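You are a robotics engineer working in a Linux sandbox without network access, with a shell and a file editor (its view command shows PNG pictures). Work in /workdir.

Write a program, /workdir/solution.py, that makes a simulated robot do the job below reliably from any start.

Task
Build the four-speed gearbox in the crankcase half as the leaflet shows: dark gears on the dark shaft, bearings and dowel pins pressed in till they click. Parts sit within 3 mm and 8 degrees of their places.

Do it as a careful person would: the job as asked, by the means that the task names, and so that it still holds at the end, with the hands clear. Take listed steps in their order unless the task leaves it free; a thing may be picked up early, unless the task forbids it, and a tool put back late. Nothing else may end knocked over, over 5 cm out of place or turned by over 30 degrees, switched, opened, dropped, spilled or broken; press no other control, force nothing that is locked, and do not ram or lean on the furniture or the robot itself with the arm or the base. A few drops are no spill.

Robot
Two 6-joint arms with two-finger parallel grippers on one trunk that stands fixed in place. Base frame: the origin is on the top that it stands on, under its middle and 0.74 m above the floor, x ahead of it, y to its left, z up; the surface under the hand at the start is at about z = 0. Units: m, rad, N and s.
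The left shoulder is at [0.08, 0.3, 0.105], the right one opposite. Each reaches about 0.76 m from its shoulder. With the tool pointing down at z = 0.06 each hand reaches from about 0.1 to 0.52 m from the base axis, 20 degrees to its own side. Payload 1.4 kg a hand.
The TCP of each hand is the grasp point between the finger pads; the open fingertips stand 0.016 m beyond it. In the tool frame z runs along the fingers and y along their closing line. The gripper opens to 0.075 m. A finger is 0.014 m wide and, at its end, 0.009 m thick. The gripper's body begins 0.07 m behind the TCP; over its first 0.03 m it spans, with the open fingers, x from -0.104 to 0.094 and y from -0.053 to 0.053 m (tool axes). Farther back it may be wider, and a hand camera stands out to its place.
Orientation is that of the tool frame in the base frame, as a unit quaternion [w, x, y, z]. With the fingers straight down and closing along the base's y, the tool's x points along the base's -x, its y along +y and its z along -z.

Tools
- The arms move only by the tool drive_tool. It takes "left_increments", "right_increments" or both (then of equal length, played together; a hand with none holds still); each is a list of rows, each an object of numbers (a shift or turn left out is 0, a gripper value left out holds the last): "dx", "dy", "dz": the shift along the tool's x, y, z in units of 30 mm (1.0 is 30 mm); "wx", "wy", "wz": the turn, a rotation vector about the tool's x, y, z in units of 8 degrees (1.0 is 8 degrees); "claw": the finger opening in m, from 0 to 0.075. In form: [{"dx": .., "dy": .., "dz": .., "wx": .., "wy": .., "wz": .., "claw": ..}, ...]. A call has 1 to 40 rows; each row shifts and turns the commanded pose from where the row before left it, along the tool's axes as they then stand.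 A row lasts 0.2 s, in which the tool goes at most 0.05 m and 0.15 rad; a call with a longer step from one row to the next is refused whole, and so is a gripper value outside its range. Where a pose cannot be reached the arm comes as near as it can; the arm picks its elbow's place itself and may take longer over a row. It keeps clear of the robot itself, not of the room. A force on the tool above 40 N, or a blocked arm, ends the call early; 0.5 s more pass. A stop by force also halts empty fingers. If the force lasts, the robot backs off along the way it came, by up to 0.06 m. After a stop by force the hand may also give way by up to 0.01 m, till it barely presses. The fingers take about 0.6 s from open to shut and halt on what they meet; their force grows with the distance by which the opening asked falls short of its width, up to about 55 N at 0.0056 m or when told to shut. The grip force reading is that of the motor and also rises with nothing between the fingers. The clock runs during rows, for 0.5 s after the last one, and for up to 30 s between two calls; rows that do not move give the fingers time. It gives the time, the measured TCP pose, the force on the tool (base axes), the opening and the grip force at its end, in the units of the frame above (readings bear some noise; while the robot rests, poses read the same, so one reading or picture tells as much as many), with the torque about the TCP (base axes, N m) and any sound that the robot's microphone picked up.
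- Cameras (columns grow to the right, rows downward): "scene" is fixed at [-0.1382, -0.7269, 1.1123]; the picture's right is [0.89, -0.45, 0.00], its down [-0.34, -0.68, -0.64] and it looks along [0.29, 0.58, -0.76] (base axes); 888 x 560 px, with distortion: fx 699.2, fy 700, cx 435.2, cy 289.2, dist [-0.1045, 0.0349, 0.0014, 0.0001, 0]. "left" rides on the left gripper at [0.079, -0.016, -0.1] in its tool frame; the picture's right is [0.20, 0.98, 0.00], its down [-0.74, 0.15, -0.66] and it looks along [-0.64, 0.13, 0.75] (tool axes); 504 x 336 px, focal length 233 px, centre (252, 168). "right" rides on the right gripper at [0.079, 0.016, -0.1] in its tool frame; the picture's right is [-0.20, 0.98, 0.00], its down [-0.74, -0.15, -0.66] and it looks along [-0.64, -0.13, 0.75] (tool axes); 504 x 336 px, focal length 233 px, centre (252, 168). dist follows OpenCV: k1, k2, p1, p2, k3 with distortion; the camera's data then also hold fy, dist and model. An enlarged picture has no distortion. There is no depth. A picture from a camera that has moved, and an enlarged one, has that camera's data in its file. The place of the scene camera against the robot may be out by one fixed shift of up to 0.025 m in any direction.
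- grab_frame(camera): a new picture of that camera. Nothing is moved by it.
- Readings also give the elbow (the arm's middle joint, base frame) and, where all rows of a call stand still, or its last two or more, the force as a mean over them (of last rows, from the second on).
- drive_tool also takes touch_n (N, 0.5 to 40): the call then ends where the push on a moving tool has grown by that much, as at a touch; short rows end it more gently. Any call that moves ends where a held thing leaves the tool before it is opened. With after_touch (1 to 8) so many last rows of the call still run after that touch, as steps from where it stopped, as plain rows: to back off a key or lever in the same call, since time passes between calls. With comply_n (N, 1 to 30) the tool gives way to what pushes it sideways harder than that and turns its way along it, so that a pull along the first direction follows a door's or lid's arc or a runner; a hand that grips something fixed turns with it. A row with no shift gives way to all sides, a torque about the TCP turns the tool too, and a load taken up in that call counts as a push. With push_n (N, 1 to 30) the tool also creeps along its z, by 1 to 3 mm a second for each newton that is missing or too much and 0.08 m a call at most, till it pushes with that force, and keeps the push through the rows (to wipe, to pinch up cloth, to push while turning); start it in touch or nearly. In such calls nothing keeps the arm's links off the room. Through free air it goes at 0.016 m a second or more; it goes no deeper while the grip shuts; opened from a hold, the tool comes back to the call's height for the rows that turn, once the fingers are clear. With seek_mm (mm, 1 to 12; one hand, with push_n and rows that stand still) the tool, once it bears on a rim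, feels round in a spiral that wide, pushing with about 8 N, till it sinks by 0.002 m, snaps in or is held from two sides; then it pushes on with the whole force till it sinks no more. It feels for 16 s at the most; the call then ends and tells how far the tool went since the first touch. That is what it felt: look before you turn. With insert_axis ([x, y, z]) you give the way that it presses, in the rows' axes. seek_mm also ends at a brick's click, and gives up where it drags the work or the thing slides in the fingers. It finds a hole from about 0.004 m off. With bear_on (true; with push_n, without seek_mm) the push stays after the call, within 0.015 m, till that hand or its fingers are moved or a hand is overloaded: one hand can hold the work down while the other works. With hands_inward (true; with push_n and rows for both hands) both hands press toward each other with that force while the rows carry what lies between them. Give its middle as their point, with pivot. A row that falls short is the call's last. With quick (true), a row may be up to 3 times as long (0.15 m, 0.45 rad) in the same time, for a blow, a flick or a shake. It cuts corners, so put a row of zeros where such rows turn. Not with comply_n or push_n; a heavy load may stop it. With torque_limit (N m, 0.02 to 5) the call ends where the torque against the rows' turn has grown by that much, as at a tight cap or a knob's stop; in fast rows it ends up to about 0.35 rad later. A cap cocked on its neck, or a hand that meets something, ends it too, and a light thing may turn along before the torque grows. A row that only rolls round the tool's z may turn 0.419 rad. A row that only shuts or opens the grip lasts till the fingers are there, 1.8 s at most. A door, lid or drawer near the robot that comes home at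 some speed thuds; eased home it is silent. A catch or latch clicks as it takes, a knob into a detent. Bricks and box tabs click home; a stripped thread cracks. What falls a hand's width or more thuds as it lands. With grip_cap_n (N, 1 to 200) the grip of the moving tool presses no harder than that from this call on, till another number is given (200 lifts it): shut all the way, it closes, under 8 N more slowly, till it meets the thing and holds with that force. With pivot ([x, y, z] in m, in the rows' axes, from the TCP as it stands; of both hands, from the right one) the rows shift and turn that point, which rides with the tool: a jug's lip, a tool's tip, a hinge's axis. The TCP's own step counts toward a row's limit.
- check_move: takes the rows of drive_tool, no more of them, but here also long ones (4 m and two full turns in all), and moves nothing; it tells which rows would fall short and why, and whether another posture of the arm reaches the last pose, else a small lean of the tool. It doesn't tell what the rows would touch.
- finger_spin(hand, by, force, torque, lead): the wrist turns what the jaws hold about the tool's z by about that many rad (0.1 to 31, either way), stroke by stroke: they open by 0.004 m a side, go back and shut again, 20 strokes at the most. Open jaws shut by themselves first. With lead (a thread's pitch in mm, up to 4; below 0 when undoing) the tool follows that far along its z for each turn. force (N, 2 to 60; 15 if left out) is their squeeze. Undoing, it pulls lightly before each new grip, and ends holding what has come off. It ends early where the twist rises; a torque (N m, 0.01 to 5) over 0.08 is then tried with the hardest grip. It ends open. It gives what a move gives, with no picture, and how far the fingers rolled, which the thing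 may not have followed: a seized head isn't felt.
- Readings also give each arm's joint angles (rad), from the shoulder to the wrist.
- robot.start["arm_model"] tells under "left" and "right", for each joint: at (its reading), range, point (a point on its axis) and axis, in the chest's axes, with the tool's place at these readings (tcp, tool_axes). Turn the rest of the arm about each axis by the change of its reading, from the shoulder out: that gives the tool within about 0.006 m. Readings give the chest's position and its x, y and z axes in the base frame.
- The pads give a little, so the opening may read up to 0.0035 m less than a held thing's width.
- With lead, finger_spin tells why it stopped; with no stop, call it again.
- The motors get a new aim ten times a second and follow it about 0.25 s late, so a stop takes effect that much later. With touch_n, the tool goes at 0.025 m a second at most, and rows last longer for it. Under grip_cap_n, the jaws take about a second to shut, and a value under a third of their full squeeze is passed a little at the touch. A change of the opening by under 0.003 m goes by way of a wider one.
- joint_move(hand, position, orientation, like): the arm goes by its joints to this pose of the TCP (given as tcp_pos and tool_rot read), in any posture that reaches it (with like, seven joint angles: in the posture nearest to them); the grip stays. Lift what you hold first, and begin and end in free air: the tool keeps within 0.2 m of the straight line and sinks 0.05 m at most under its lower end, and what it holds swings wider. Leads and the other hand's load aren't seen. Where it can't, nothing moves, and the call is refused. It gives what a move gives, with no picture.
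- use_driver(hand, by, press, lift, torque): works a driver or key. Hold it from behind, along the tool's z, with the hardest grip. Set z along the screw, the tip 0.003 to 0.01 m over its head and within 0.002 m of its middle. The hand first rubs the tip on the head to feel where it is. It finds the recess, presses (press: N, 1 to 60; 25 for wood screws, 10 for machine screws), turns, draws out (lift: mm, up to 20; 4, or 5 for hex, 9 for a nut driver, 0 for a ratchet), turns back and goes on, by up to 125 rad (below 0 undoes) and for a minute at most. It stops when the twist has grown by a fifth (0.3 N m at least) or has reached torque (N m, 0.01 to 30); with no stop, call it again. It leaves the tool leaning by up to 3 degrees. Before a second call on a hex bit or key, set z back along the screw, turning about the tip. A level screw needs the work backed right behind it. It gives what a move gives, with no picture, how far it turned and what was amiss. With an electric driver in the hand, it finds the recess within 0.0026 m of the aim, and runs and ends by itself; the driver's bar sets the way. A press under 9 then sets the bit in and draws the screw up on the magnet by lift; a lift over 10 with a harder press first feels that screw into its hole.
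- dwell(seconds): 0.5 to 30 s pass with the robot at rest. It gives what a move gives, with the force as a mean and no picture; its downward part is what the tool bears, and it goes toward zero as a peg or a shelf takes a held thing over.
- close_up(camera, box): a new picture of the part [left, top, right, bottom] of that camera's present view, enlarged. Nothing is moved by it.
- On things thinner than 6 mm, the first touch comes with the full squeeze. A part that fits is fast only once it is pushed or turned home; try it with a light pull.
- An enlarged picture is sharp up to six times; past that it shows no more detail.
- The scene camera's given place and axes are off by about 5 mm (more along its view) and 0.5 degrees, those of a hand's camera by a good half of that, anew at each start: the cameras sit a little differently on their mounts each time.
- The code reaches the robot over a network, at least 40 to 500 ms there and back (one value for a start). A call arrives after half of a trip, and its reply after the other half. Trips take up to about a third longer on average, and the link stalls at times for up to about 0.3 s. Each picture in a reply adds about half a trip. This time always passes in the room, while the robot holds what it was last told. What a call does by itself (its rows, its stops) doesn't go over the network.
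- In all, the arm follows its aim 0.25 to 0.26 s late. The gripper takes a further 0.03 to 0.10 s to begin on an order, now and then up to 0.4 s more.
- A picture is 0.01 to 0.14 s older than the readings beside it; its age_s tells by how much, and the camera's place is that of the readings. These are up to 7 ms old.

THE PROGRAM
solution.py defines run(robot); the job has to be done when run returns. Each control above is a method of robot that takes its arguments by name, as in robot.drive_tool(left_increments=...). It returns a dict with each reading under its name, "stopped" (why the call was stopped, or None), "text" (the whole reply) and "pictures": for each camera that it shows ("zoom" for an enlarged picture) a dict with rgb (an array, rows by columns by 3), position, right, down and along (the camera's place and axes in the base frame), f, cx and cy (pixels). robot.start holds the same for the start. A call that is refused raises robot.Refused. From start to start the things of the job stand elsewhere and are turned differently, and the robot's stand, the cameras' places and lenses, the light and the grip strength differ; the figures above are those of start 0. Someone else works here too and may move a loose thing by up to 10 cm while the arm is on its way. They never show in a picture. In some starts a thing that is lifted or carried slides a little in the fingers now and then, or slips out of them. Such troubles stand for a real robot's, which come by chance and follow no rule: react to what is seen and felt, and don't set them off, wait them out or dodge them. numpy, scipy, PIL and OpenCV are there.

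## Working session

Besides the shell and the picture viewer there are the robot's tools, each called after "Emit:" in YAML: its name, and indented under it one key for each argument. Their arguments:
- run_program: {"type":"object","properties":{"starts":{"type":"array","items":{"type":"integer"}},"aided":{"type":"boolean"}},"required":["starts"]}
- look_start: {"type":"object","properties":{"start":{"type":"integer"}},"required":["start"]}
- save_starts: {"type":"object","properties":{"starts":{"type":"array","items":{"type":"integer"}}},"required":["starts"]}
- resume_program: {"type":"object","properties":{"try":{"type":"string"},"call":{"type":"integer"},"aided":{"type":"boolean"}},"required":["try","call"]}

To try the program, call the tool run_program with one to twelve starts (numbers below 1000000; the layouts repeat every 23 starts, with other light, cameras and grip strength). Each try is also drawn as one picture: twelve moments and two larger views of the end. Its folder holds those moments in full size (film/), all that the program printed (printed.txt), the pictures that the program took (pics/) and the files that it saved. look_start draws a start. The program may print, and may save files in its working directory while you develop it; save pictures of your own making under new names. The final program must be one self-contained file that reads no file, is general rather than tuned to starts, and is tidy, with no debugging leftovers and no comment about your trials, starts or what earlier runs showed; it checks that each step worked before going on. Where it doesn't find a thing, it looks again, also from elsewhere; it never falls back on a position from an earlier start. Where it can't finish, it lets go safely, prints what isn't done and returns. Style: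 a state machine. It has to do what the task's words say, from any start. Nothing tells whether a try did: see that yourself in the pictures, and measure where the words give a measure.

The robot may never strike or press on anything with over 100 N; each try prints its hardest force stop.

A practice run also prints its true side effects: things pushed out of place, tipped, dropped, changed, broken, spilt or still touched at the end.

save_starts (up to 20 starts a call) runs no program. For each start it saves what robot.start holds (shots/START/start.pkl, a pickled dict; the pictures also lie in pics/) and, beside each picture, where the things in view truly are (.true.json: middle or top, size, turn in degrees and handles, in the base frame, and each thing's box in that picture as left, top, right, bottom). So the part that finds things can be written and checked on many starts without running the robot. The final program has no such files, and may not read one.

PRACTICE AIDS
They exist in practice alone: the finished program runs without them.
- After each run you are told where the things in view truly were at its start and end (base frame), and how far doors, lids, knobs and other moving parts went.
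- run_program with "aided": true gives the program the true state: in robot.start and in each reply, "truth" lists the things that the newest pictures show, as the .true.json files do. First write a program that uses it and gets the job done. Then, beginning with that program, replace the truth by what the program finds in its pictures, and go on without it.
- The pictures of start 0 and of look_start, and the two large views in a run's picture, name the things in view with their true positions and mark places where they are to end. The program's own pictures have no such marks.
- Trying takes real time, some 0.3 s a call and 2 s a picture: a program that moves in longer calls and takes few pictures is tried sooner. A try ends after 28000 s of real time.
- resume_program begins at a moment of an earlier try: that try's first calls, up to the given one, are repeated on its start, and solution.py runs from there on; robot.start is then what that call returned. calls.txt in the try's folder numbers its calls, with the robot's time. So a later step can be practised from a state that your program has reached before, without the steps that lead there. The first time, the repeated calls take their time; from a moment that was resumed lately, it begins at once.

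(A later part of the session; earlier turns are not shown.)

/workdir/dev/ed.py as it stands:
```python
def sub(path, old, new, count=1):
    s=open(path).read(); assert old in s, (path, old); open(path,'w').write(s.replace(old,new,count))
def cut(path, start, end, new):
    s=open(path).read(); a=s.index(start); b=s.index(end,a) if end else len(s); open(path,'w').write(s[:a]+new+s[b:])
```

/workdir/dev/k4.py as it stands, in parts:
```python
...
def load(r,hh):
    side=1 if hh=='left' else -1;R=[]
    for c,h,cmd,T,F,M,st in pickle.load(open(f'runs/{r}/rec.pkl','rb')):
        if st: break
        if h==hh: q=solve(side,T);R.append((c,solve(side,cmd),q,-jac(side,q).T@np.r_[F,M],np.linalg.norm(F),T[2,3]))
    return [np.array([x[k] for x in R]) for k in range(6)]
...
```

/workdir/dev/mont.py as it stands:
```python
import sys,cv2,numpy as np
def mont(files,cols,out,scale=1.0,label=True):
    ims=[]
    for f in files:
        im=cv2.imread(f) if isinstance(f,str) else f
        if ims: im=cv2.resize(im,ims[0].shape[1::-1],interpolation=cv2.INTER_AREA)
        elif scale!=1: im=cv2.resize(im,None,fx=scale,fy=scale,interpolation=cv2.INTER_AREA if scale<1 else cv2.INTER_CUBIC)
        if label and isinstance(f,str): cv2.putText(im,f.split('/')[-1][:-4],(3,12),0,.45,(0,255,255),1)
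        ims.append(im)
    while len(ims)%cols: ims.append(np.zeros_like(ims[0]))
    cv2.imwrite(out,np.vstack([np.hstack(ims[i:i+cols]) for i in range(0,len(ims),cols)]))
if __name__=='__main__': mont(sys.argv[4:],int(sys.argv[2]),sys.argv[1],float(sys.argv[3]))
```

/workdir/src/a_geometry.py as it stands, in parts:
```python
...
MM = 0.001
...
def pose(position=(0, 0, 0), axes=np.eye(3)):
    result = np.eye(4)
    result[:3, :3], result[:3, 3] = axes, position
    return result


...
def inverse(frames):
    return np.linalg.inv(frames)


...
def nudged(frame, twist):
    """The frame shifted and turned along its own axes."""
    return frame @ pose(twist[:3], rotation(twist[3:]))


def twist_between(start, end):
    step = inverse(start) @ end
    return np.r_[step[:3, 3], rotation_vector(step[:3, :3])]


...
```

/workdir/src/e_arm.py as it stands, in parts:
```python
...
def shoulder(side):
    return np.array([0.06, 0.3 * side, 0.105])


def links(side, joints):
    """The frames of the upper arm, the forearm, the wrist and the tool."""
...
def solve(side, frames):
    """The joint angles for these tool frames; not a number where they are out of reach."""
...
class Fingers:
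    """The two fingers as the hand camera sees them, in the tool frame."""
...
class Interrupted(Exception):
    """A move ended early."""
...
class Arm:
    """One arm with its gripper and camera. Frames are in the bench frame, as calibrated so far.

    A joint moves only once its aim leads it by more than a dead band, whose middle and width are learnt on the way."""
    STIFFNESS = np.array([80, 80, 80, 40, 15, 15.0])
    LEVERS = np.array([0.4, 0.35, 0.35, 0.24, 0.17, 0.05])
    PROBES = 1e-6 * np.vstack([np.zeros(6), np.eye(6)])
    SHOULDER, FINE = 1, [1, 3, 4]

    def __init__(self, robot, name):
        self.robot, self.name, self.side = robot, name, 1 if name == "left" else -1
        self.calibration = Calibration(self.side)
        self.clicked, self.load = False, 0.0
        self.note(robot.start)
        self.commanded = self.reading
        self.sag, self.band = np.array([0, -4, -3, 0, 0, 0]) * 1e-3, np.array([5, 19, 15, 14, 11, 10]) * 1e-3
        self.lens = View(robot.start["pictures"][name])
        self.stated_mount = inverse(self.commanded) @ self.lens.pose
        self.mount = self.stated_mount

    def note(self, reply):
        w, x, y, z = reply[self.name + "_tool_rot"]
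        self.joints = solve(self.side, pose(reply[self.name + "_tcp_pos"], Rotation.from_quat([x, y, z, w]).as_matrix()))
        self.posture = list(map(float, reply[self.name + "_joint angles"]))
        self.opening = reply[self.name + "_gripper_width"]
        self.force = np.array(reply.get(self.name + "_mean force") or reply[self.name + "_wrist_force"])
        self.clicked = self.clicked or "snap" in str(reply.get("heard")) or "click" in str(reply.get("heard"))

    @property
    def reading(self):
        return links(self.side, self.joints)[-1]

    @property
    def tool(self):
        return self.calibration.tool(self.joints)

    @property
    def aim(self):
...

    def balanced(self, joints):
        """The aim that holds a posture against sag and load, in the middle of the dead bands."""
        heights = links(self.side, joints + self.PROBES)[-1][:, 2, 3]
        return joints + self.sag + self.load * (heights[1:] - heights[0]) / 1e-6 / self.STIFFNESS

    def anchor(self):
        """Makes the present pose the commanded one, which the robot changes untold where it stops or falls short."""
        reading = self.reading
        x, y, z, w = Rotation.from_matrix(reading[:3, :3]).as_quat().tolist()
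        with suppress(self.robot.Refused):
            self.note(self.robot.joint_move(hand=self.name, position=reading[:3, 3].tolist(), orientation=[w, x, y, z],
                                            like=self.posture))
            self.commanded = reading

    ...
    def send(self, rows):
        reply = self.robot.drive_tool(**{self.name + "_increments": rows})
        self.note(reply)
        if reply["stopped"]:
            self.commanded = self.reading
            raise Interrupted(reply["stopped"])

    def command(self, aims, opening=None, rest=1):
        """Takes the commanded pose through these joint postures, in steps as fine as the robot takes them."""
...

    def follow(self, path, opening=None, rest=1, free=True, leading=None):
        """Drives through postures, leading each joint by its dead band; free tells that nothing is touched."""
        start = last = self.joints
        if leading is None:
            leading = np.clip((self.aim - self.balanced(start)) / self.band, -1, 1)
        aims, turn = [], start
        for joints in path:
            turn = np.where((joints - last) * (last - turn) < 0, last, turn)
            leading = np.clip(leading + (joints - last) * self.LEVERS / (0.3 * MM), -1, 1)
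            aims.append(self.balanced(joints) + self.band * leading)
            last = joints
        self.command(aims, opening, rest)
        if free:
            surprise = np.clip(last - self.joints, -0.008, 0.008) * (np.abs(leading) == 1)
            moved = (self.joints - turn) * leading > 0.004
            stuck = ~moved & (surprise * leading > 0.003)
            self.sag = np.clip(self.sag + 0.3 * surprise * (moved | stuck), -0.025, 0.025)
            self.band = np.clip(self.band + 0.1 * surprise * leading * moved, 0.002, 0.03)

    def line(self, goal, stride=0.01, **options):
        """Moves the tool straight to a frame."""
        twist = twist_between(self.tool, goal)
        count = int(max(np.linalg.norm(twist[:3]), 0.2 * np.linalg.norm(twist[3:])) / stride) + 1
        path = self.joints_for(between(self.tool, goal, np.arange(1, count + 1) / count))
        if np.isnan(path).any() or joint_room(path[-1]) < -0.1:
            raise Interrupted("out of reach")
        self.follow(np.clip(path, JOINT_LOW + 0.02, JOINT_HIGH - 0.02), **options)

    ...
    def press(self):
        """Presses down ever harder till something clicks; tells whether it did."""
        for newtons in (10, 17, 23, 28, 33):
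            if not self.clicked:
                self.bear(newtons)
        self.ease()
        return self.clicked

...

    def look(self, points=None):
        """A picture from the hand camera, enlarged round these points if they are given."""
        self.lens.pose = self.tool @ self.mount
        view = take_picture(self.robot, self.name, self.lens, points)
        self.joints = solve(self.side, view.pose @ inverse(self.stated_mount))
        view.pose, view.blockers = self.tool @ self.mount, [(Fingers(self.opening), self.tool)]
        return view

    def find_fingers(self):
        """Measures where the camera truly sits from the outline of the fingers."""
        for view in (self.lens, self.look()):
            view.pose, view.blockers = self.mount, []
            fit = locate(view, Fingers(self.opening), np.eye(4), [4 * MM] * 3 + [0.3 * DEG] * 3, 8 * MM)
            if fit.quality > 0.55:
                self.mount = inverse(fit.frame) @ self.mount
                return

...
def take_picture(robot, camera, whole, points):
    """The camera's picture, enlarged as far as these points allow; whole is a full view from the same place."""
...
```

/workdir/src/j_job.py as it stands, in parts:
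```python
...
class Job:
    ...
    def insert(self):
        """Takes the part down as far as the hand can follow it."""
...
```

```bash
cd /workdir && cat dev/hooks.py dev/mock.py dev/build.py dev/drops.py dev/ed.py dev/st.py; ls dev
```

```text
# ======== development hooks
import os, time, pickle, traceback, json
np.set_printoptions(precision=1, suppress=True, linewidth=200)
_log = open("log.txt", "w")
_now = {"t": 0.0, "pic": 0, "truth": None, "depth": 0, "job": None, "call": 0, "known": {}}
os.makedirs("ov", exist_ok=True)
def L(*a):
    print(f"{_now['call']:4d} {_now['t']:6.1f}", *a, file=_log, flush=True)
def mm(v): return np.round(np.asarray(v) * 1000, 1)
def dg(v): return np.round(np.degrees(v), 1)
TRUE={'shaft bearing':'bearing','dark main shaft':'main shaft','bright counter shaft':'counter shaft','kick starter shaft':'kick shaft','white-ringed bright gear':'white bright gear',
'red-ringed bright gear':'red bright gear','red-ringed dark gear':'red dark gear','yellow-ringed bright gear':'yellow bright gear','yellow-ringed dark gear':'yellow dark gear',
'blue-ringed bright gear':'blue bright gear','blue-ringed dark gear':'blue dark gear'}
class Spy:
    def __init__(s, r):
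        s.r = r; s.start = r.start; s.Refused = r.Refused; s.cmd = {h: s.P(r.start, h) for h in ("left", "right")}; s.rec = []
    def P(s, rep, h):
        w, x, y, z = rep[h + "_tool_rot"]; return pose(rep[h + "_tcp_pos"], Rotation.from_quat([x, y, z, w]).as_matrix())
    def __getattr__(s, name):
        def call(**k):
            try: rep = getattr(s.r, name)(**k)
            except s.r.Refused as e:
                L("REFUSED", name, e); raise
            _now["call"] += 1
            if "time_s" in rep: _now["t"] = rep["time_s"]
            if rep.get("truth"): _now["truth"] = rep["truth"]
            _now["text"] = rep.get("text")
            if name == "joint_move": x = k["orientation"]; s.cmd[k["hand"]] = pose(k["position"], Rotation.from_quat(x[1:] + x[:1]).as_matrix())
            if name not in ("grab_frame", "close_up", "check_move", "joint_move"):
                h = "left" if "left_increments" in k or k.get("hand") == "left" else "right"
                for r_ in k.get(h + "_increments", []): s.cmd[h] = nudged(s.cmd[h], (np.array([r_.get(a, 0) for a in ("dx", "dy", "dz", "wx", "wy", "wz")]) * np.repeat([.03, 8 * DEG], 3)).round(4))
                s.rec.append((_now["call"], h, s.cmd[h], s.P(rep, h), rep[h + "_wrist_force"], rep[h + "_wrist_torque"], rep["stopped"]))
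                opts = {a: b for a, b in k.items() if "increments" not in a}
                extra = {a: b for a, b in rep.items() if not a.startswith(("left", "right", "chest")) and a not in ("text", "pictures", "time_s", "truth", "stopped")}
                if VERBOSE or rep["stopped"] or opts or extra:
                    L("    .", name[:5], h[0], len(k.get(h + "_increments", [])), opts or "", "p", mm(rep[h + "_tcp_pos"]), "F", np.array(rep[h + "_wrist_force"]), "w", mm(rep[h + "_gripper_width"]), rep[h + "_grasp_force"], rep["stopped"] or "", extra or "")
                if opts or rep["stopped"]: L("    TEXT", [l for l in rep["text"].split("\n") if not l.startswith(("left", "right", "chest", "time_s", "truth"))])
            return rep
        return call
def _name(shape):
    return next((n for n, k in KINDS.items() if k.shape is shape), type(shape).__name__)
def overlay(view, shape, frame, label):
    im = np.clip(view.rgb[..., ::-1], 0, 255).astype(np.uint8).copy()
    for u in view.project(apply(frame, visible_edges(view, shape, frame)[0])):
        if abs(u).max() < 5000: cv2.circle(im, (int(u[0] * 8), int(u[1] * 8)), 6, (255, 0, 255), -1, cv2.LINE_AA, 3)
    cv2.putText(im, label, (3, 28), 0, .45, (0, 255, 255), 1)
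    cv2.imwrite(f"ov/{_now['call']:04d}_{_now['pic'] % 10}.jpg", im); _now["pic"] += 1
def _wrapfit(fn, which):
    def w(view, shape, frame, *a, **k):
        _now["depth"] += 1
        try: fit = fn(view, shape, frame, *a, **k)
        finally: _now["depth"] -= 1
        if _now["depth"] == 0:
            v = view[0] if isinstance(view, list) else view
            t = twist_between(frame, fit.frame)
            L("  fit", _name(shape), f"q{fit.quality:.2f} n{fit.count}", "d", mm((fit.frame - frame)[:3, 3]), dg(t[3:]), "at", mm(fit.frame[:3, 3]), "z", dg(fit.frame[:2, 2]))
            overlay(v, shape, fit.frame, f"{_name(shape)} {fit.quality:.2f}")
        return fit
    return w
locate = _wrapfit(locate, 0); refine = _wrapfit(refine, 1)
def _quiet(fn):
    def w(*a, **k):
        _now["depth"] += 1
        try: return fn(*a, **k)
        finally: _now["depth"] -= 1
    return w
_detect = _quiet(detect); Lookout.find_case = _quiet(Lookout.find_case); Lookout.find_card = _quiet(Lookout.find_card)
def detect(view, region, names, known, fallen=False):
    r = _detect(view, region, names, known, fallen)
    L("  detect", len(names), "; ".join(f"{q.name}{'' if q.standing else ' LYING'} {mm(q.place[:2]).round()} {q.evidence:.0f}" for q in r))
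    pickle.dump((view.pose, region[0, 0], region[-1, -1], names), open(f"ov/{_now['call']:04d}_detect.pkl", "wb"))
    return r
_examine = examine
def examine(view, part):
    top = _now["depth"] == 0; r = _quiet(_examine)(view, part)
    if top: L("  rival", r.name, round(r.evidence), "own", round(_now["job"].plan.part.evidence))
    return r
_reaches = Arm.reaches
def reaches(self, frame):
    r = _reaches(self, frame)
    if not r: L("  REACH", _now["text"])
    return r
Arm.reaches = reaches
_centre = Arm.centre
def centre(self, point, target, height, tolerance, **k):
    c = _now["call"]; r = _centre(self, point, target, height, tolerance, **k); ch, w = self.fine_change(point, target)
    L("  centre", r, _now["call"] - c, mm((w * np.sign(ch))[[3, 4]]), "h", mm(apply(self.tool, point)[2] - target[2] - height)); _now["target"] = target; return r
Arm.centre = centre
_lower = Arm.lower
def lower(self, point, height, **k):
    _lower(self, point, height, **k); L("  lower", mm(apply(self.tool, point) - _now["target"]), "aim", mm(height - _now["target"][2]), "F", self.force)
Arm.lower = lower
_nudge = Arm.nudge
def nudge(self, change, rows=1, free=True):
    q = self.joints; _nudge(self, change, rows, free)
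    if free and VERBOSE: L("    nudge", mm(change[[1, 3, 4]]), "got", mm(self.joints - q), "sag", mm(self.sag), "band", mm(self.band))
Arm.nudge = nudge
_bear = Arm.bear
def bear(self, n): _bear(self, n); L("  bear", n, self.force, mm(self.tool[:3, 3]), self.clicked)
Arm.bear = bear
_line = Arm.line
def line(self, goal, *a, **k):
    _line(self, goal, *a, **k)
    if not k.get("free", True): L("  contact line miss", mm(apply(self.tool, TIP * UP) - apply(goal, TIP * UP)), "F", self.force)
Arm.line = line
def truth_near(name, place):
    T = [t for t in _now["truth"] or [] if TRUE.get(t["name"], t["name"]) == name]
    if T:
        t = min(T, key=lambda t: np.linalg.norm(np.array(t["centre"][:2]) - place[:2]))
        return f"truth {mm(t['centre'])} tilt {t['tilt']} z {mm(t['foot_top_z'])}"
    return ""
def _wrapstate(name):
    fn = getattr(Job, name)
    def w(self):
        _now["job"] = self; n = 19 - len(self.steps)
        if name == "choose" and self.tries == 0: save_state(self)
        L(name.upper(), (self.step.kind, self.step.hole) if self.steps and name == "choose" else "")
        try:
            r = fn(self)
            if name == "grasp" and n in DROP:
                h = self.hand; h.line(raised(h.tool, DROP.pop(n))); L("  TEST DROP"); h.grip(h.opening + 0.012); h.grip(0)
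        except Exception as e:
            L("  EXC", repr(e), [f"{f.name}:{f.lineno}" for f in traceback.extract_tb(e.__traceback__)][1:]); raise
        p, h = self.plan, self.hand
        if name in ("survey", "search"):
            L("  case", mm(self.bench.case[:3, 3]) if self.bench.case is not None else None, "card", mm(self.bench.card[:3, 3]) if self.bench.card is not None else None, "missing", self.missing())
            L("  ", "; ".join(f"{q.name}{'' if q.standing else ' LYING'} {mm(q.place[:2]).round()} {q.evidence:.0f}" for q in self.bench.loose))
        if name == "choose" and self.steps and p is not None and r is not State.SEARCH:
            L("  plan", p.hand.name, f"relay {mm(p.stop.place)} {p.stop.standing}" if p.stop else "", f"cost {p.cost:.1f} tilt {dg(np.arctan2(-p.hold[0, 2], -p.hold[2, 2]))} spin {dg(heading(p.spin[:2, 0]))} from {mm(p.part.place[:2])} {'' if p.part.standing else 'LYING'}")
        if name in ("grasp", "carry") and h.part is not None: L("  hold", mm(h.hold[:3, 3]), dg(h.hold[:2, 2]), "w", mm(h.opening), f"short {mm(self.short)} spin {dg(heading(self.goal[:2, 0]))}" if self.goal is not None else "")
        if name in ("enter", "insert"): L("  height", mm(self.height()))
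        if name in ("approach", "check"): L("  ", truth_near(p.part.name, p.part.place))
        if name == "inspect" and self.askew: L("  askew", self.askew[1].name, mm(self.askew[0]))
        if STOP_AFTER and name == "check" and 19 - len(self.steps) >= STOP_AFTER: return State.RETIRE
        return r
    setattr(Job, name, w)
for _s in State:
    if _s is not State.DONE: _wrapstate(_s.name.lower())
def save_state(job):
    n = 19 - len(job.steps)
    arms = [dict(values=a.calibration.values, covariance=a.calibration.covariance, learnt_at=a.calibration.learnt_at, mount=a.mount, stated=a.stated_mount, commanded=a.commanded, sag=a.sag, band=a.band) for a in job.hands]
    b = job.bench
    P = lambda parts: [(q.name, q.frame, q.evidence, q.brightness) for q in parts]
    pickle.dump(dict(n=n, call=_now["call"], arms=arms, case=b.case, card=b.card, holder=b.holder, loose=P(b.loose), built=P(b.built), scene=job.lookout.whole.pose, arm=job.hand.name if job.hand else None), open(f"state{n:02d}.pkl", "wb"))
def run(robot):
    t0 = time.time(); job = Job(Spy(robot))
    import contextlib, io
    try:
        with contextlib.redirect_stdout(io.StringIO()) as out: job.run()
        L(out.getvalue()[:300])
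    finally:
        pickle.dump(job.robot.rec, open("rec.pkl", "wb"))
        for a in job.hands: L("calib", a.name, mm(a.sag), mm(a.band), dg(a.calibration.values[:13]), mm(a.calibration.values[13:16]), dg(a.calibration.values[16:19]))
        print("left", len(job.steps), "t", _now["t"], "real", round(time.time() - t0))
"""Offline logic test: perfect arm, perfect vision."""
import os,sys,glob,json,pickle
i=int(sys.argv[1]);os.makedirs(f'/tmp/mock{i}',exist_ok=True);os.chdir(f'/tmp/mock{i}')
for _f in sorted(glob.glob('/workdir/src/*.py')): exec(compile(open(_f).read(),_f,'exec'))
start=pickle.load(open(f'/workdir/shots/{i}/start.pkl','rb'));cases=pickle.load(open('/workdir/dev/cases.pkl','rb'))
def _fit(v,shape,frame,*a,**k): return Fit(frame.copy(),.9,400,np.diag([1e8]*3+[1e5]*3))
locate=refine=_fit
def slide(v,s,f,*a,**k): return [(1,f)]
VERBOSE=0;STOP_AFTER=0;DROP={}
exec(compile(open('/workdir/dev/hooks.py').read(),'hooks','exec'))
def overlay(*a): pass
things={}
for f in glob.glob(f'/workdir/shots/{i}/pics/*.true.json'):
    for t in json.load(open(f))['things']: things[t['name'],tuple(t['centre'])]=t
for f in glob.glob(f'/workdir/runs/005_start{i}/known.json'):
    for t in json.load(open(f)): things[t['name'],tuple(t['centre'])]=t
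P=[Part(TRUE.get(t['name'],t['name']),pose([*t['centre'][:2],t['foot_top_z'][0]]),100,10 if 'main' in t['name'] else 50) for t in things.values() if TRUE.get(t['name'],t['name']) in KINDS]
rng=np.random.default_rng(i);C=pose([*cases[i][:2,3],0])
for n in KINDS:
    while sum(p.name==n for p in P)<sum(s.kind==n for s in leaflet_steps()):
        x=np.array([rng.uniform(.12,C[0,3]+.13),C[1,3]+rng.uniform(-.4,.4)])
        if min(np.linalg.norm(p.place[:2]-x) for p in P)>.06 and abs(x-C[:2,3]).max()>.14 and np.hypot(x[0]-.06,abs(x[1])-.3)>.13 and abs(x-[C[0,3]+.08,C[1,3]-.28]).max()>.13: P.append(Part(n,pose([*x,0]),100))
def fc(s): s.bench.case=C;return True
def fk(s): s.bench.card=C@pose([.162 if i==2 else .185,.05*(i==2),0]);return True
Lookout.find_case=fc;Lookout.find_card=fk;detect=lambda v,g,names,k,fallen=0:[p for p in P if p.name in names];rivals=lambda *a:[]
DB=np.array([5,19,15,14,11,10])*1e-3
class Robot:
    class Refused(Exception): pass
    def __init__(s):
        s.start=start;s.t=0;s.T={};s.w={h:.075 for h in('left','right')};s.mount={};s.q={}
        for h in s.w:
            w,x,y,z=start[h+'_tool_rot'];s.T[h]=pose(start[h+'_tcp_pos'],Rotation.from_quat([x,y,z,w]).as_matrix());s.mount[h]=inverse(s.T[h])@View(start['pictures'][h]).pose
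            s.q[h]=solve(1 if h=='left' else -1,s.T[h])
    def real(s,h): return links(1 if h=='left' else -1,s.q[h])[-1]
    def drive_tool(s,**k):
        for h in s.w:
            rows=k.get(h+'_increments',[]);assert len(rows)<=40
            for r in rows:
                t=np.array([r.get(a,0) for a in("dx","dy","dz","wx","wy","wz")])*np.repeat([.03,8*DEG],3)
                assert np.linalg.norm(t[:3])<=.05 and np.linalg.norm(t[3:])<=.15
                s.T[h]=nudged(s.T[h],t);s.t+=.2;q=solve(1 if h=='left' else -1,s.T[h])
                if joint_room(q)<-.03: L('  MOCK limit',q)
                s.q[h]=np.clip(s.q[h],q-DB,q+DB)
                if 'claw' in r:
                    j=_now['job'];s.w[h]=max(r['claw'],j.plan.part.kind.width if len(rows)==1 and j.plan else 0)
                    s.z=1
        s.t+=.5;rep=dict(**({'heard':'snap'} if len(rows)==4 or len(k.get('left_increments',[]))==4 else {}),time_s=s.t,stopped=None,text='',pictures={})
        for h in s.w:
            T=s.real(h);x,y,z,w=Rotation.from_matrix(T[:3,:3]).as_quat()
            rep.update({h+'_tcp_pos':T[:3,3],h+'_tool_rot':[w,x,y,z],h+'_gripper_width':s.w[h],h+'_wrist_force':[0,0,0],h+'_wrist_torque':[0,0,0],h+'_grasp_force':0,h+'_joint angles':[0]*7})
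        return rep
    def check_move(s,**k): return dict(text='every row')
    def joint_move(s,hand,position,orientation,like): s.T[hand]=s.real(hand);return s.drive_tool(left_increments=[{}])
    def grab_frame(s,camera,box=None):
        p=dict(start['pictures'][camera]);s.t+=.4
        if camera!='scene':
            T=s.real(camera)@s.mount[camera];p.update(position=T[:3,3],right=T[:3,0],down=T[:3,1],along=T[:3,2])
        return dict(pictures={camera:p,'zoom':p},stopped=None)
    close_up=grab_frame
run(Robot())
import glob,sys
src='\n\n\n'.join(open(f).read().rstrip('\n') for f in sorted(glob.glob('/workdir/src/*.py')))+'\n'
if len(sys.argv)>1 and sys.argv[1]=='final': open('/workdir/solution.py','w').write(src);sys.exit()
opts=dict(VERBOSE=0,STOP_AFTER=0,DROP={});extra=''
for a in sys.argv[1:]:
    if '=' in a: k,v=a.split('=',1);opts[k]=eval(v)
    else: extra+=open(a).read()
open('/workdir/solution.py','w').write(src+''.join(f'{k}={v!r}\n' for k,v in opts.items())+open('/workdir/dev/hooks.py').read()+extra)
import sys,pickle
plan=eval(sys.argv[1]);m={}
for k,v in plan.items(): m[tuple(round(x,3) for x in pickle.load(open(f'/workdir/shots/{k}/start.pkl','rb'))['pictures']['scene']['position'])]=v
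open('/workdir/dev/extra.py','w').write(f'''
_run=run
def run(robot):
    DROP.update({m!r}.get(tuple(round(x,3) for x in robot.start["pictures"]["scene"]["position"]),{{}}));_run(robot)
''')
def sub(path, old, new, count=1):
    s=open(path).read(); assert old in s, (path, old); open(path,'w').write(s.replace(old,new,count))
def cut(path, start, end, new):
    s=open(path).read(); a=s.index(start); b=s.index(end,a) if end else len(s); open(path,'w').write(s[:a]+new+s[b:])
from common import *
def load_state(run,n,start=None):
    st=int(run.split('start')[1])%23 if start is None else start
    class R: start=pickle.load(open(f'/workdir/shots/{st if st<12 else 0}/start.pkl','rb'))
    job=Job(R());d=pickle.load(open(f'/workdir/runs/{run}/state{n:02d}.pkl','rb'))
    for a,s in zip(job.hands,d['arms']):
        c=a.calibration;c.values,c.covariance,c.learnt_at,a.mount=s['values'],s['covariance'],s['learnt_at'],s['mount']
    b=job.bench;b.case,b.card,b.holder=d['case'],d['card'],d['holder'];b.loose=[Part(*p) for p in d['loose']];b.built=[Part(*p) for p in d['built']]
    job.steps=job.steps[n:];job.lookout.whole.pose=d['scene'];return job

def pic_of(run,call):
    calls=[l.split() for l in open(f'/workdir/runs/{run}/calls.txt') if l.strip()]
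    shots=[int(c[0]) for c in calls if c[-1] in('close_up','grab_frame')]
    files=sorted((f[:-4] for f in glob.glob(f'/workdir/runs/{run}/pics/*.png') if not f.split('/')[-1].startswith('000')),key=lambda f:int(f.split('/')[-1].split('_')[0]))
    return files[shots.index(call)]
def hand_view(job,run,call,arm,opening=None):
    """the view of that call, in the bench frame by the state's calibration"""
    v=loadv(pic_of(run,call));a=next(x for x in job.hands if x.name==arm);job.hand=a
    d=pickle.load(open(f'/workdir/runs/{run}/state00.pkl','rb'))['arms'][job.hands.index(a)]
    a.joints=solve(a.side,v.pose@inverse(d['stated']));v.pose=a.tool@a.mount
    if opening is not None: a.opening=opening;v.blockers=[(Fingers(opening),a.tool)]
    return v
def arm_at(run,call):
    return [r[1] for r in pickle.load(open(f'/workdir/runs/{run}/rec.pkl','rb')) if r[0]<=call][-1]
def state_after(run,call):
    ns=[(int(f[-6:-4]),pickle.load(open(f,'rb'))['call']) for f in sorted(glob.glob(f'/workdir/runs/{run}/state*.pkl'))]
    return next((n for n,c in ns if c>=call),ns[-1][0])
a.png
b.png
ba0.pkl
ba1.pkl
ba2.pkl
ba3.pkl
build.py
c1.py
cases.pkl
common.py
data.py
drops.py
e2.py
e3.py
e4.py
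ed.py
extra.py
g1.py
g2.py
g3.py
g4.py
g5.py
g6.py
g7.py
g8.py
hooks.py
ins.py
k0.py
k1.py
k2.py
k3.py
k4.py
k5.py
k6.py
k7.py
k8.py
leaflet.png
lib0.py
m1.png
mock.py
mont.py
o1.txt
o2.txt
obs.pkl
ov.py
p1.py
p2.py
plot.py
probe1.py
pv.py
q.py
rect.py
s1.py
s2.py
s3.py
s4.py
s5.py
s6.py
st.py
t1.py
t2.py
t3.py
t4.py
t5.py
t6.py
t7.py
t8.py
t9.py
v1.py
v2.py
vis0.py
x1.py
x10.py
x11.py
x12.py
x13.py
x2.py
x3.py
x4.py
x5.py
x6.py
x7.py
x8.py
x9.py
```

```bash
cd /workdir && cp -r src src_014 && grep -v "rival\|TEXT\| \. drive" runs/014_start11/log.txt | grep -n "EXC\|detect\|SEARCH\|CHOOSE\|RETIRE\|Not done" | cut -c1-220 | tail -60; cat dev/common.py; cat dev/t9.py; cat dev/pv.py
```

```text
15:  18   82.2   detect 6 bearing [ 495. -320.] 60
16:  19   82.2   detect 6 yellow bright gear [ 483. -134.] 251
21:  25  128.8   detect 4 bearing [ 169. -385.] 123; bearing [ 228. -550.] 111
22:  27  137.3   detect 3 
23:  29  145.4   detect 3 dowel pin [ 274. -693.] 35
24:  31  152.3   detect 3 dowel pin [ 276. -692.] 27
25:  33  161.3   detect 3 
26:  35  170.6   detect 3 dowel pin [ 272. -691.] 25
27:  37  177.0   detect 3 counter shaft [ 474. -595.] 87
28:  39  182.8   detect 3 
29:  41  189.1   detect 3 
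30:  43  195.4   detect 3 
31:  45  203.1   detect 3 
32:  47  208.4   detect 3 counter shaft [ 469. -595.] 112; counter shaft [ 467. -538.] 81
33:  49  214.2   detect 1 
34:  51  218.1   detect 1 
35:  53  222.0   detect 1 
38:  53  222.0 CHOOSE ('bearing', 'main')
50:  65  244.9   EXC Interrupted('stopped in row 14 (right hand): the held thing left the tool; the commanded pose is now the measured one') ['carry:2004', 'travel:1627', 'follow:921', 'command:905', 'send:1595', 'send:8
52:  69  250.2 CHOOSE ('bearing', 'main')
86: 106  303.4 CHOOSE ('bearing', 'counter')
87: 106  303.4 SEARCH 
88: 108  309.4   detect 2 
89: 110  318.3   detect 2 bearing LYING [ 498. -321.] 36; dowel pin [ 190. -335.] 30
90: 112  329.1   detect 1 
91: 115  340.4   detect 1 
92: 116  340.4   detect 1 
93: 117  340.4   detect 1 
94: 118  340.4   detect 1 
95: 119  340.4   detect 1 
96: 120  340.4   detect 1 
97: 123  367.5   detect 1 
98: 124  367.5   detect 1 
99: 125  367.5   detect 1 
100: 126  367.5   detect 1 
101: 127  367.5   detect 1 
102: 128  367.5   detect 1 
103: 130  388.5   detect 1 
104: 132  395.5   detect 1 
105: 134  404.0   detect 1 
106: 136  409.6   detect 1 
107: 138  419.3   detect 1 
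108: 140  428.0   detect 1 
109: 142  433.9   detect 1 
110: 144  440.2   detect 1 
111: 146  446.2   detect 1 
112: 148  452.3   detect 1 
113: 150  460.1   detect 1 
114: 152  466.4   detect 1 
115: 154  472.8   detect 1 
116: 156  478.4   detect 1 
117: 158  483.5   detect 1 
120: 158  483.5 RETIRE 
121: 159  490.1 Not done: bearing (counter) is not in place.
122:Not done: main shaft (main) is not in place.
123:Not done: counter shaft (counter) is not in place.
124:Not done: white bright gear (counter) is not in place.
125:Not done: kick shaft (kick) is not in place.
126:Not done: red dark gear (main) is not in place.
127:Not done: r
import sys,pickle,json,glob,time
sys.path.insert(0,'/workdir/dev')
for _f in sorted(glob.glob('/workdir/src/*.py')): exec(compile(open(_f).read(),_f,'exec'))
np.set_printoptions(precision=2,suppress=True,linewidth=170)
from mont import mont
def loadp(path):
    j=json.load(open(path+'.json'));j['rgb']=cv2.imread(path+'.png')[...,::-1].copy();return j
def loadv(path): return View(loadp(path))
def draw(v,F,P,up=1,col=(255,0,255),im=None):
    if im is None: im=cv2.resize(np.clip(v.rgb[...,::-1],0,255).astype(np.uint8),None,fx=up,fy=up,interpolation=cv2.INTER_CUBIC)
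    for u in (v.project(apply(F,P))+.5)*up-.5:
        if abs(u).max()<5000: cv2.circle(im,(int(u[0]*8),int(u[1]*8)),6,col,-1,cv2.LINE_AA,3)
    return im
TRUE={'shaft bearing':'bearing','dark main shaft':'main shaft','bright counter shaft':'counter shaft','kick starter shaft':'kick shaft','white-ringed bright gear':'white bright gear',
'red-ringed bright gear':'red bright gear','red-ringed dark gear':'red dark gear','yellow-ringed bright gear':'yellow bright gear','yellow-ringed dark gear':'yellow dark gear',
'blue-ringed bright gear':'blue bright gear','blue-ringed dark gear':'blue dark gear','spacer ring':'spacer ring','bronze bush':'bronze bush','shift drum':'shift drum','dowel pin':'dowel pin'}
from st import *
# which detect views show a place
run=sys.argv[1];p=np.array(eval(sys.argv[2]));name=sys.argv[3];ims=[]
for f in sorted(glob.glob(f'/workdir/runs/{run}/ov/*_detect.pkl')):
    c=int(f.split('/')[-1][:4])
    if c>int(sys.argv[4]): break
    P,lo,hi,names=pickle.load(open(f,'rb'));v=loadv(pic_of(run,c));v.pose=P
    k=KINDS[name]
    if v.contains(v.project(p),-10) and (p[:2]>lo[:2]).all() and (p[:2]<hi[:2]).all():
        st=pose(HOLDER_FOOT*UP*(name in IN_HOLDER));part=Part(name,pose(p)@st)
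        fit=locate(v,k.shape,part.frame,STANDING_SPREAD,0.02,3,level=True)
        sc=tint_scores(v,k,st,(fit.frame[:3,3]*[1,1,0])[None]);m,t=tint_marks(v,k,fit.frame)
        rgb=sample(v.rgb,v.project(apply(fit.frame,m))[None])[0];l=np.log(rgb+12)
        print(c,name in names,f'q{fit.quality:.2f} n{fit.count} tintscore',sc,'inside',v.tinted(apply(fit.frame,m)[None],t).mean().round(2),'ev',round(weigh(v,k,fit)),'rgb',np.median(rgb,0),'ab',np.median(l[:,0]-l[:,1]).round(2),np.median(l[:,2]-l[:,1]).round(2),fit.frame[:3,3])
        im=cv2.resize(draw(v,fit.frame,visible_edges(v,k.shape,fit.frame)[0][::3]),(600,400));cv2.putText(im,str(c),(3,14),0,.5,(0,255,0),1);ims.append(im)
mont(ims[:6],min(3,len(ims)),'/workdir/dev/'+sys.argv[5])
from st import *
run=sys.argv[1];ims=[]
for c in sys.argv[2:]:
    im=cv2.resize(cv2.imread(pic_of(run,int(c))+'.png'),(600,400));cv2.putText(im,c,(3,14),0,.5,(0,255,0),1);ims.append(im)
mont(ims,min(3,len(ims)),'/workdir/dev/a.png')
```

```bash
cd /workdir/dev && python3 pv.py 014_start11 108 110 112 116 117 132 && sed -n 1,14p ../runs/014_start11/log.txt | cut -c1-300; cat mont.py
```

```text
   0    0.0 SURVEY 
   5   10.9   case [ 351.5 -384.8    0. ] card [ 538.5 -369.6    0. ] missing ['bearing', 'main shaft', 'counter shaft', 'kick shaft', 'white bright gear', 'red bright gear', 'red dark gear', 'yellow bright gear', 'yellow dark gear', 'blue bright gear', 'blue dark gear', 'spacer ring', 'bronze bush'
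   5   10.9    
   5   10.9 SEARCH 
   6   10.9   detect 15 bearing [ 228. -546.] 191; kick shaft [ 280. -736.] 131; bronze bush [ 352. -556.] 125; bronze bush [ 351. -632.] 124; spacer ring [ 273. -808.] 102
   7   10.9   detect 15 bearing [ 228. -546.] 181; blue dark gear [ 208. -257.] 167; bronze bush [ 352. -556.] 129
   8   10.9   detect 15 blue bright gear [ 272. -104.] 239; white bright gear [355.   3.] 235; red dark gear [ 314. -180.] 109
   9   10.9   detect 15 shift drum [ 437. -778.] 125; bronze bush [ 351. -632.] 121
  10   10.9   detect 15 red bright gear [ 494. -320.] 273
  11   10.9   detect 15 yellow bright gear [ 483. -134.] 251; white bright gear [355.   3.] 183
  14   82.2   detect 6 bearing [ 228. -546.] 187; spacer ring [ 156. -632.] 110; spacer ring [ 273. -808.] 102
  15   82.2   detect 6 bearing [ 228. -546.] 180
  16   82.2   detect 6 yellow dark gear [ 130. -162.] 183; red dark gear [ 314. -180.] 110; spacer ring [ 272. -103.] 66
  17   82.2   detect 6 
import sys,cv2,numpy as np
def mont(files,cols,out,scale=1.0,label=True):
    ims=[]
    for f in files:
        im=cv2.imread(f) if isinstance(f,str) else f
        if ims: im=cv2.resize(im,ims[0].shape[1::-1],interpolation=cv2.INTER_AREA)
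        elif scale!=1: im=cv2.resize(im,None,fx=scale,fy=scale,interpolation=cv2.INTER_AREA if scale<1 else cv2.INTER_CUBIC)
        if label and isinstance(f,str): cv2.putText(im,f.split('/')[-1][:-4],(3,12),0,.45,(0,255,255),1)
        ims.append(im)
    while len(ims)%cols: ims.append(np.zeros_like(ims[0]))
    cv2.imwrite(out,np.vstack([np.hstack(ims[i:i+cols]) for i in range(0,len(ims),cols)]))
if __name__=='__main__': mont(sys.argv[4:],int(sys.argv[2]),sys.argv[1],float(sys.argv[3]))
```

View /workdir/dev/a.png

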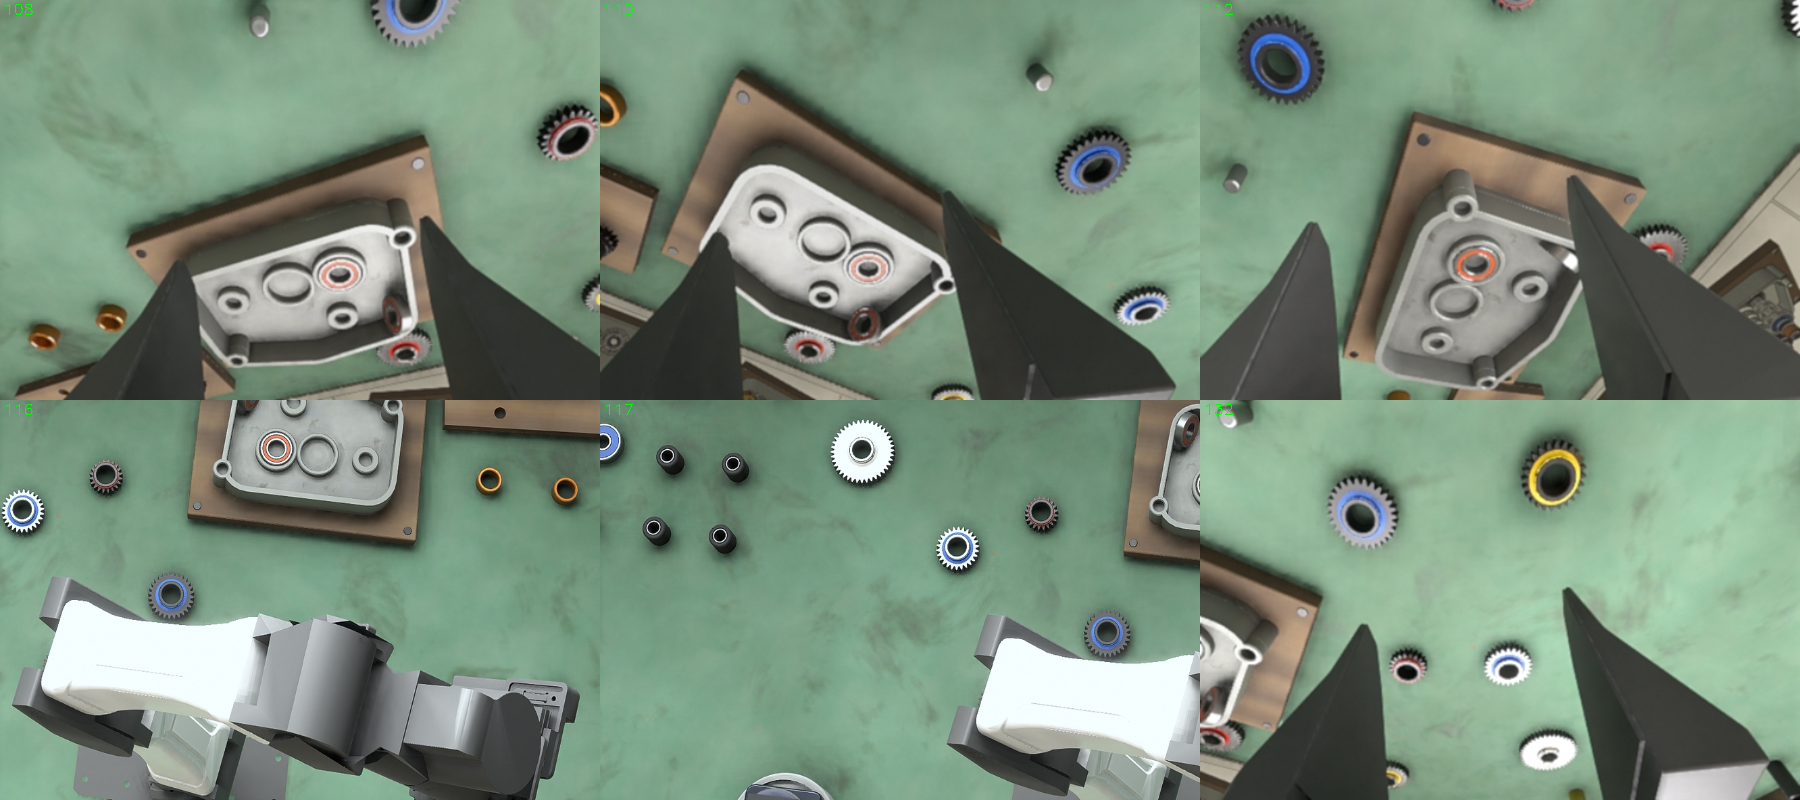

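```bash
cd /workdir && cat > /tmp/e1.py <<'EOF'
import sys; sys.path.insert(0,'/workdir/dev')
from ed import *
f='/workdir/src/e_arm.py'
sub(f,'''    A joint moves only once its aim leads it by more than a dead band, whose middle and width are learnt on the way."""''',
'''    A joint moves only once its aim leads it by more than a dead band, whose middle and width are learnt on the way;
    at the shoulder both grow with the arm's reach."""''')
sub(f,'''        self.clicked, self.load = False, 0.0
''','''        self.clicked = self.popped = False
        self.load, self.friction = 0.0, 2.5
''')
cut(f,'    def note(self, reply):','    @property\n    def reading','''    def note(self, reply):
        w, x, y, z = reply[self.name + "_tool_rot"]
        tool = pose(reply[self.name + "_tcp_pos"], Rotation.from_quat([x, y, z, w]).as_matrix())
        self.posture = list(map(float, reply[self.name + "_joint angles"]))
        self.joints = np.nanmean([solve(self.side, tool), np.delete(self.posture, 2)], 0)
        self.opening = reply[self.name + "_gripper_width"]
        self.force = np.array(reply.get(self.name + "_mean force") or reply[self.name + "_wrist_force"])
        heard = str(reply.get("heard"))
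        self.clicked = self.clicked or "snap" in heard or "click" in heard
        self.popped = self.popped or "pop" in heard

''')
cut(f,'    def balanced(self, joints):','    def anchor','''    def strain(self, joints):
        """By how much each joint's sag and dead band are scaled in a posture."""
        reach = np.linalg.norm((links(self.side, joints)[2][:3, 3] - shoulder(self.side))[:2])
        return np.where(np.arange(6) == self.SHOULDER, max(reach / 0.33, 0.45), 1.0)

    def balanced(self, joints):
        """The aim that holds a posture against sag and load, in the middle of the dead bands."""
        heights = links(self.side, joints + self.PROBES)[-1][:, 2, 3]
        return joints + self.sag * self.strain(joints) + self.load * (heights[1:] - heights[0]) / 1e-6 / self.STIFFNESS

''')
cut(f,'    def follow(self, path','    def line(self','''    def follow(self, path, opening=None, rest=1, free=True, leading=None):
        """Drives through postures, leading each joint by its dead band; free tells that nothing should be touched."""
        start = last = self.joints
        if leading is None:
            leading = np.clip((self.aim - self.balanced(start)) / (self.band * self.strain(start)), -1, 1)
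        aims, turn = [], start
        for joints in path:
            turn = np.where((joints - last) * (last - turn) < 0, last, turn)
            leading = np.clip(leading + (joints - last) * self.LEVERS / (0.3 * MM), -1, 1)
            aims.append(self.balanced(joints) + self.band * self.strain(joints) * leading)
            last = joints
        self.command(aims, opening, rest)
        if free:
            self.check_free(last)
            surprise = np.clip((last - self.joints) / self.strain(last), -0.008, 0.008) * (np.abs(leading) == 1)
            telling = ((self.joints - turn) * leading > 0.004) | (surprise * leading > 0.003)
            self.sag = np.clip(self.sag + 0.25 * surprise * telling, -0.025, 0.025)
            self.band = np.clip(self.band + 0.12 * surprise * leading * telling, 0.002, 0.035)

    def check_free(self, goal):
        """Makes sure that the tool has reached a posture and feels no more than the usual friction."""
        force, limit = np.linalg.norm(self.force), 5 + 3.5 * self.friction
        self.friction += 0.1 * (min(force, limit) - self.friction)
        if force > limit or np.linalg.norm((links(self.side, goal)[-1] - self.reading)[:3, 3]) > 0.025:
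            raise Interrupted("something holds the hand back")

''')
sub(f,'(10, 17, 23, 28, 33)','(10, 16, 22, 27)')
cut(f,'    def look(self, points=None):','    def find_fingers','''    def look(self, points=None):
        """A picture from the resting hand's camera, enlarged round these points if they are given."""
        for _ in range(2):
            self.lens.pose = self.tool @ self.mount
            view = take_picture(self.robot, self.name, self.lens, points)
            drift = twist_between(self.reading @ self.stated_mount, view.pose)
            if np.linalg.norm(drift[:3]) < 1.8 * MM:
                break
            self.send([{}])
        self.stated_mount = nudged(self.stated_mount, 0.2 * np.clip(drift, -1.8 * MM, 1.8 * MM))
        self.joints = solve(self.side, view.pose @ inverse(self.stated_mount))
        view.pose, view.blockers = self.tool @ self.mount, [(Fingers(self.opening), self.tool)]
        return view

''')
EOF
python3 /tmp/e1.py; grep -n "mean force\|mean_force" -r runs/014_start0/log.txt | head -3; sed -n 1,3p dev/t6.py; python3 - <<'EOF'
import sys; sys.path.insert(0,'/workdir/dev')
from common import *
s=pickle.load(open('/workdir/shots/0/start.pkl','rb'))
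for h,side in(('left',1),('right',-1)):
    w,x,y,z=s[h+'_tool_rot'];T=pose(s[h+'_tcp_pos'],Rotation.from_quat([x,y,z,w]).as_matrix())
    print((solve(side,T)-np.delete(s[h+'_joint angles'],2))*1e3)
EOF
```

```text
from st import *
run=sys.argv[1];a,b=int(sys.argv[2]),int(sys.argv[3]);job=load_state(run,state_after(run,a)-1)
rec={r[0]:r for r in pickle.load(open(f'/workdir/runs/{run}/rec.pkl','rb'))}
[-0.72 -0.11  0.69 -1.1   0.66  2.22]
[ 0.36  1.71 -1.43  0.19 -0.43  1.22]
```

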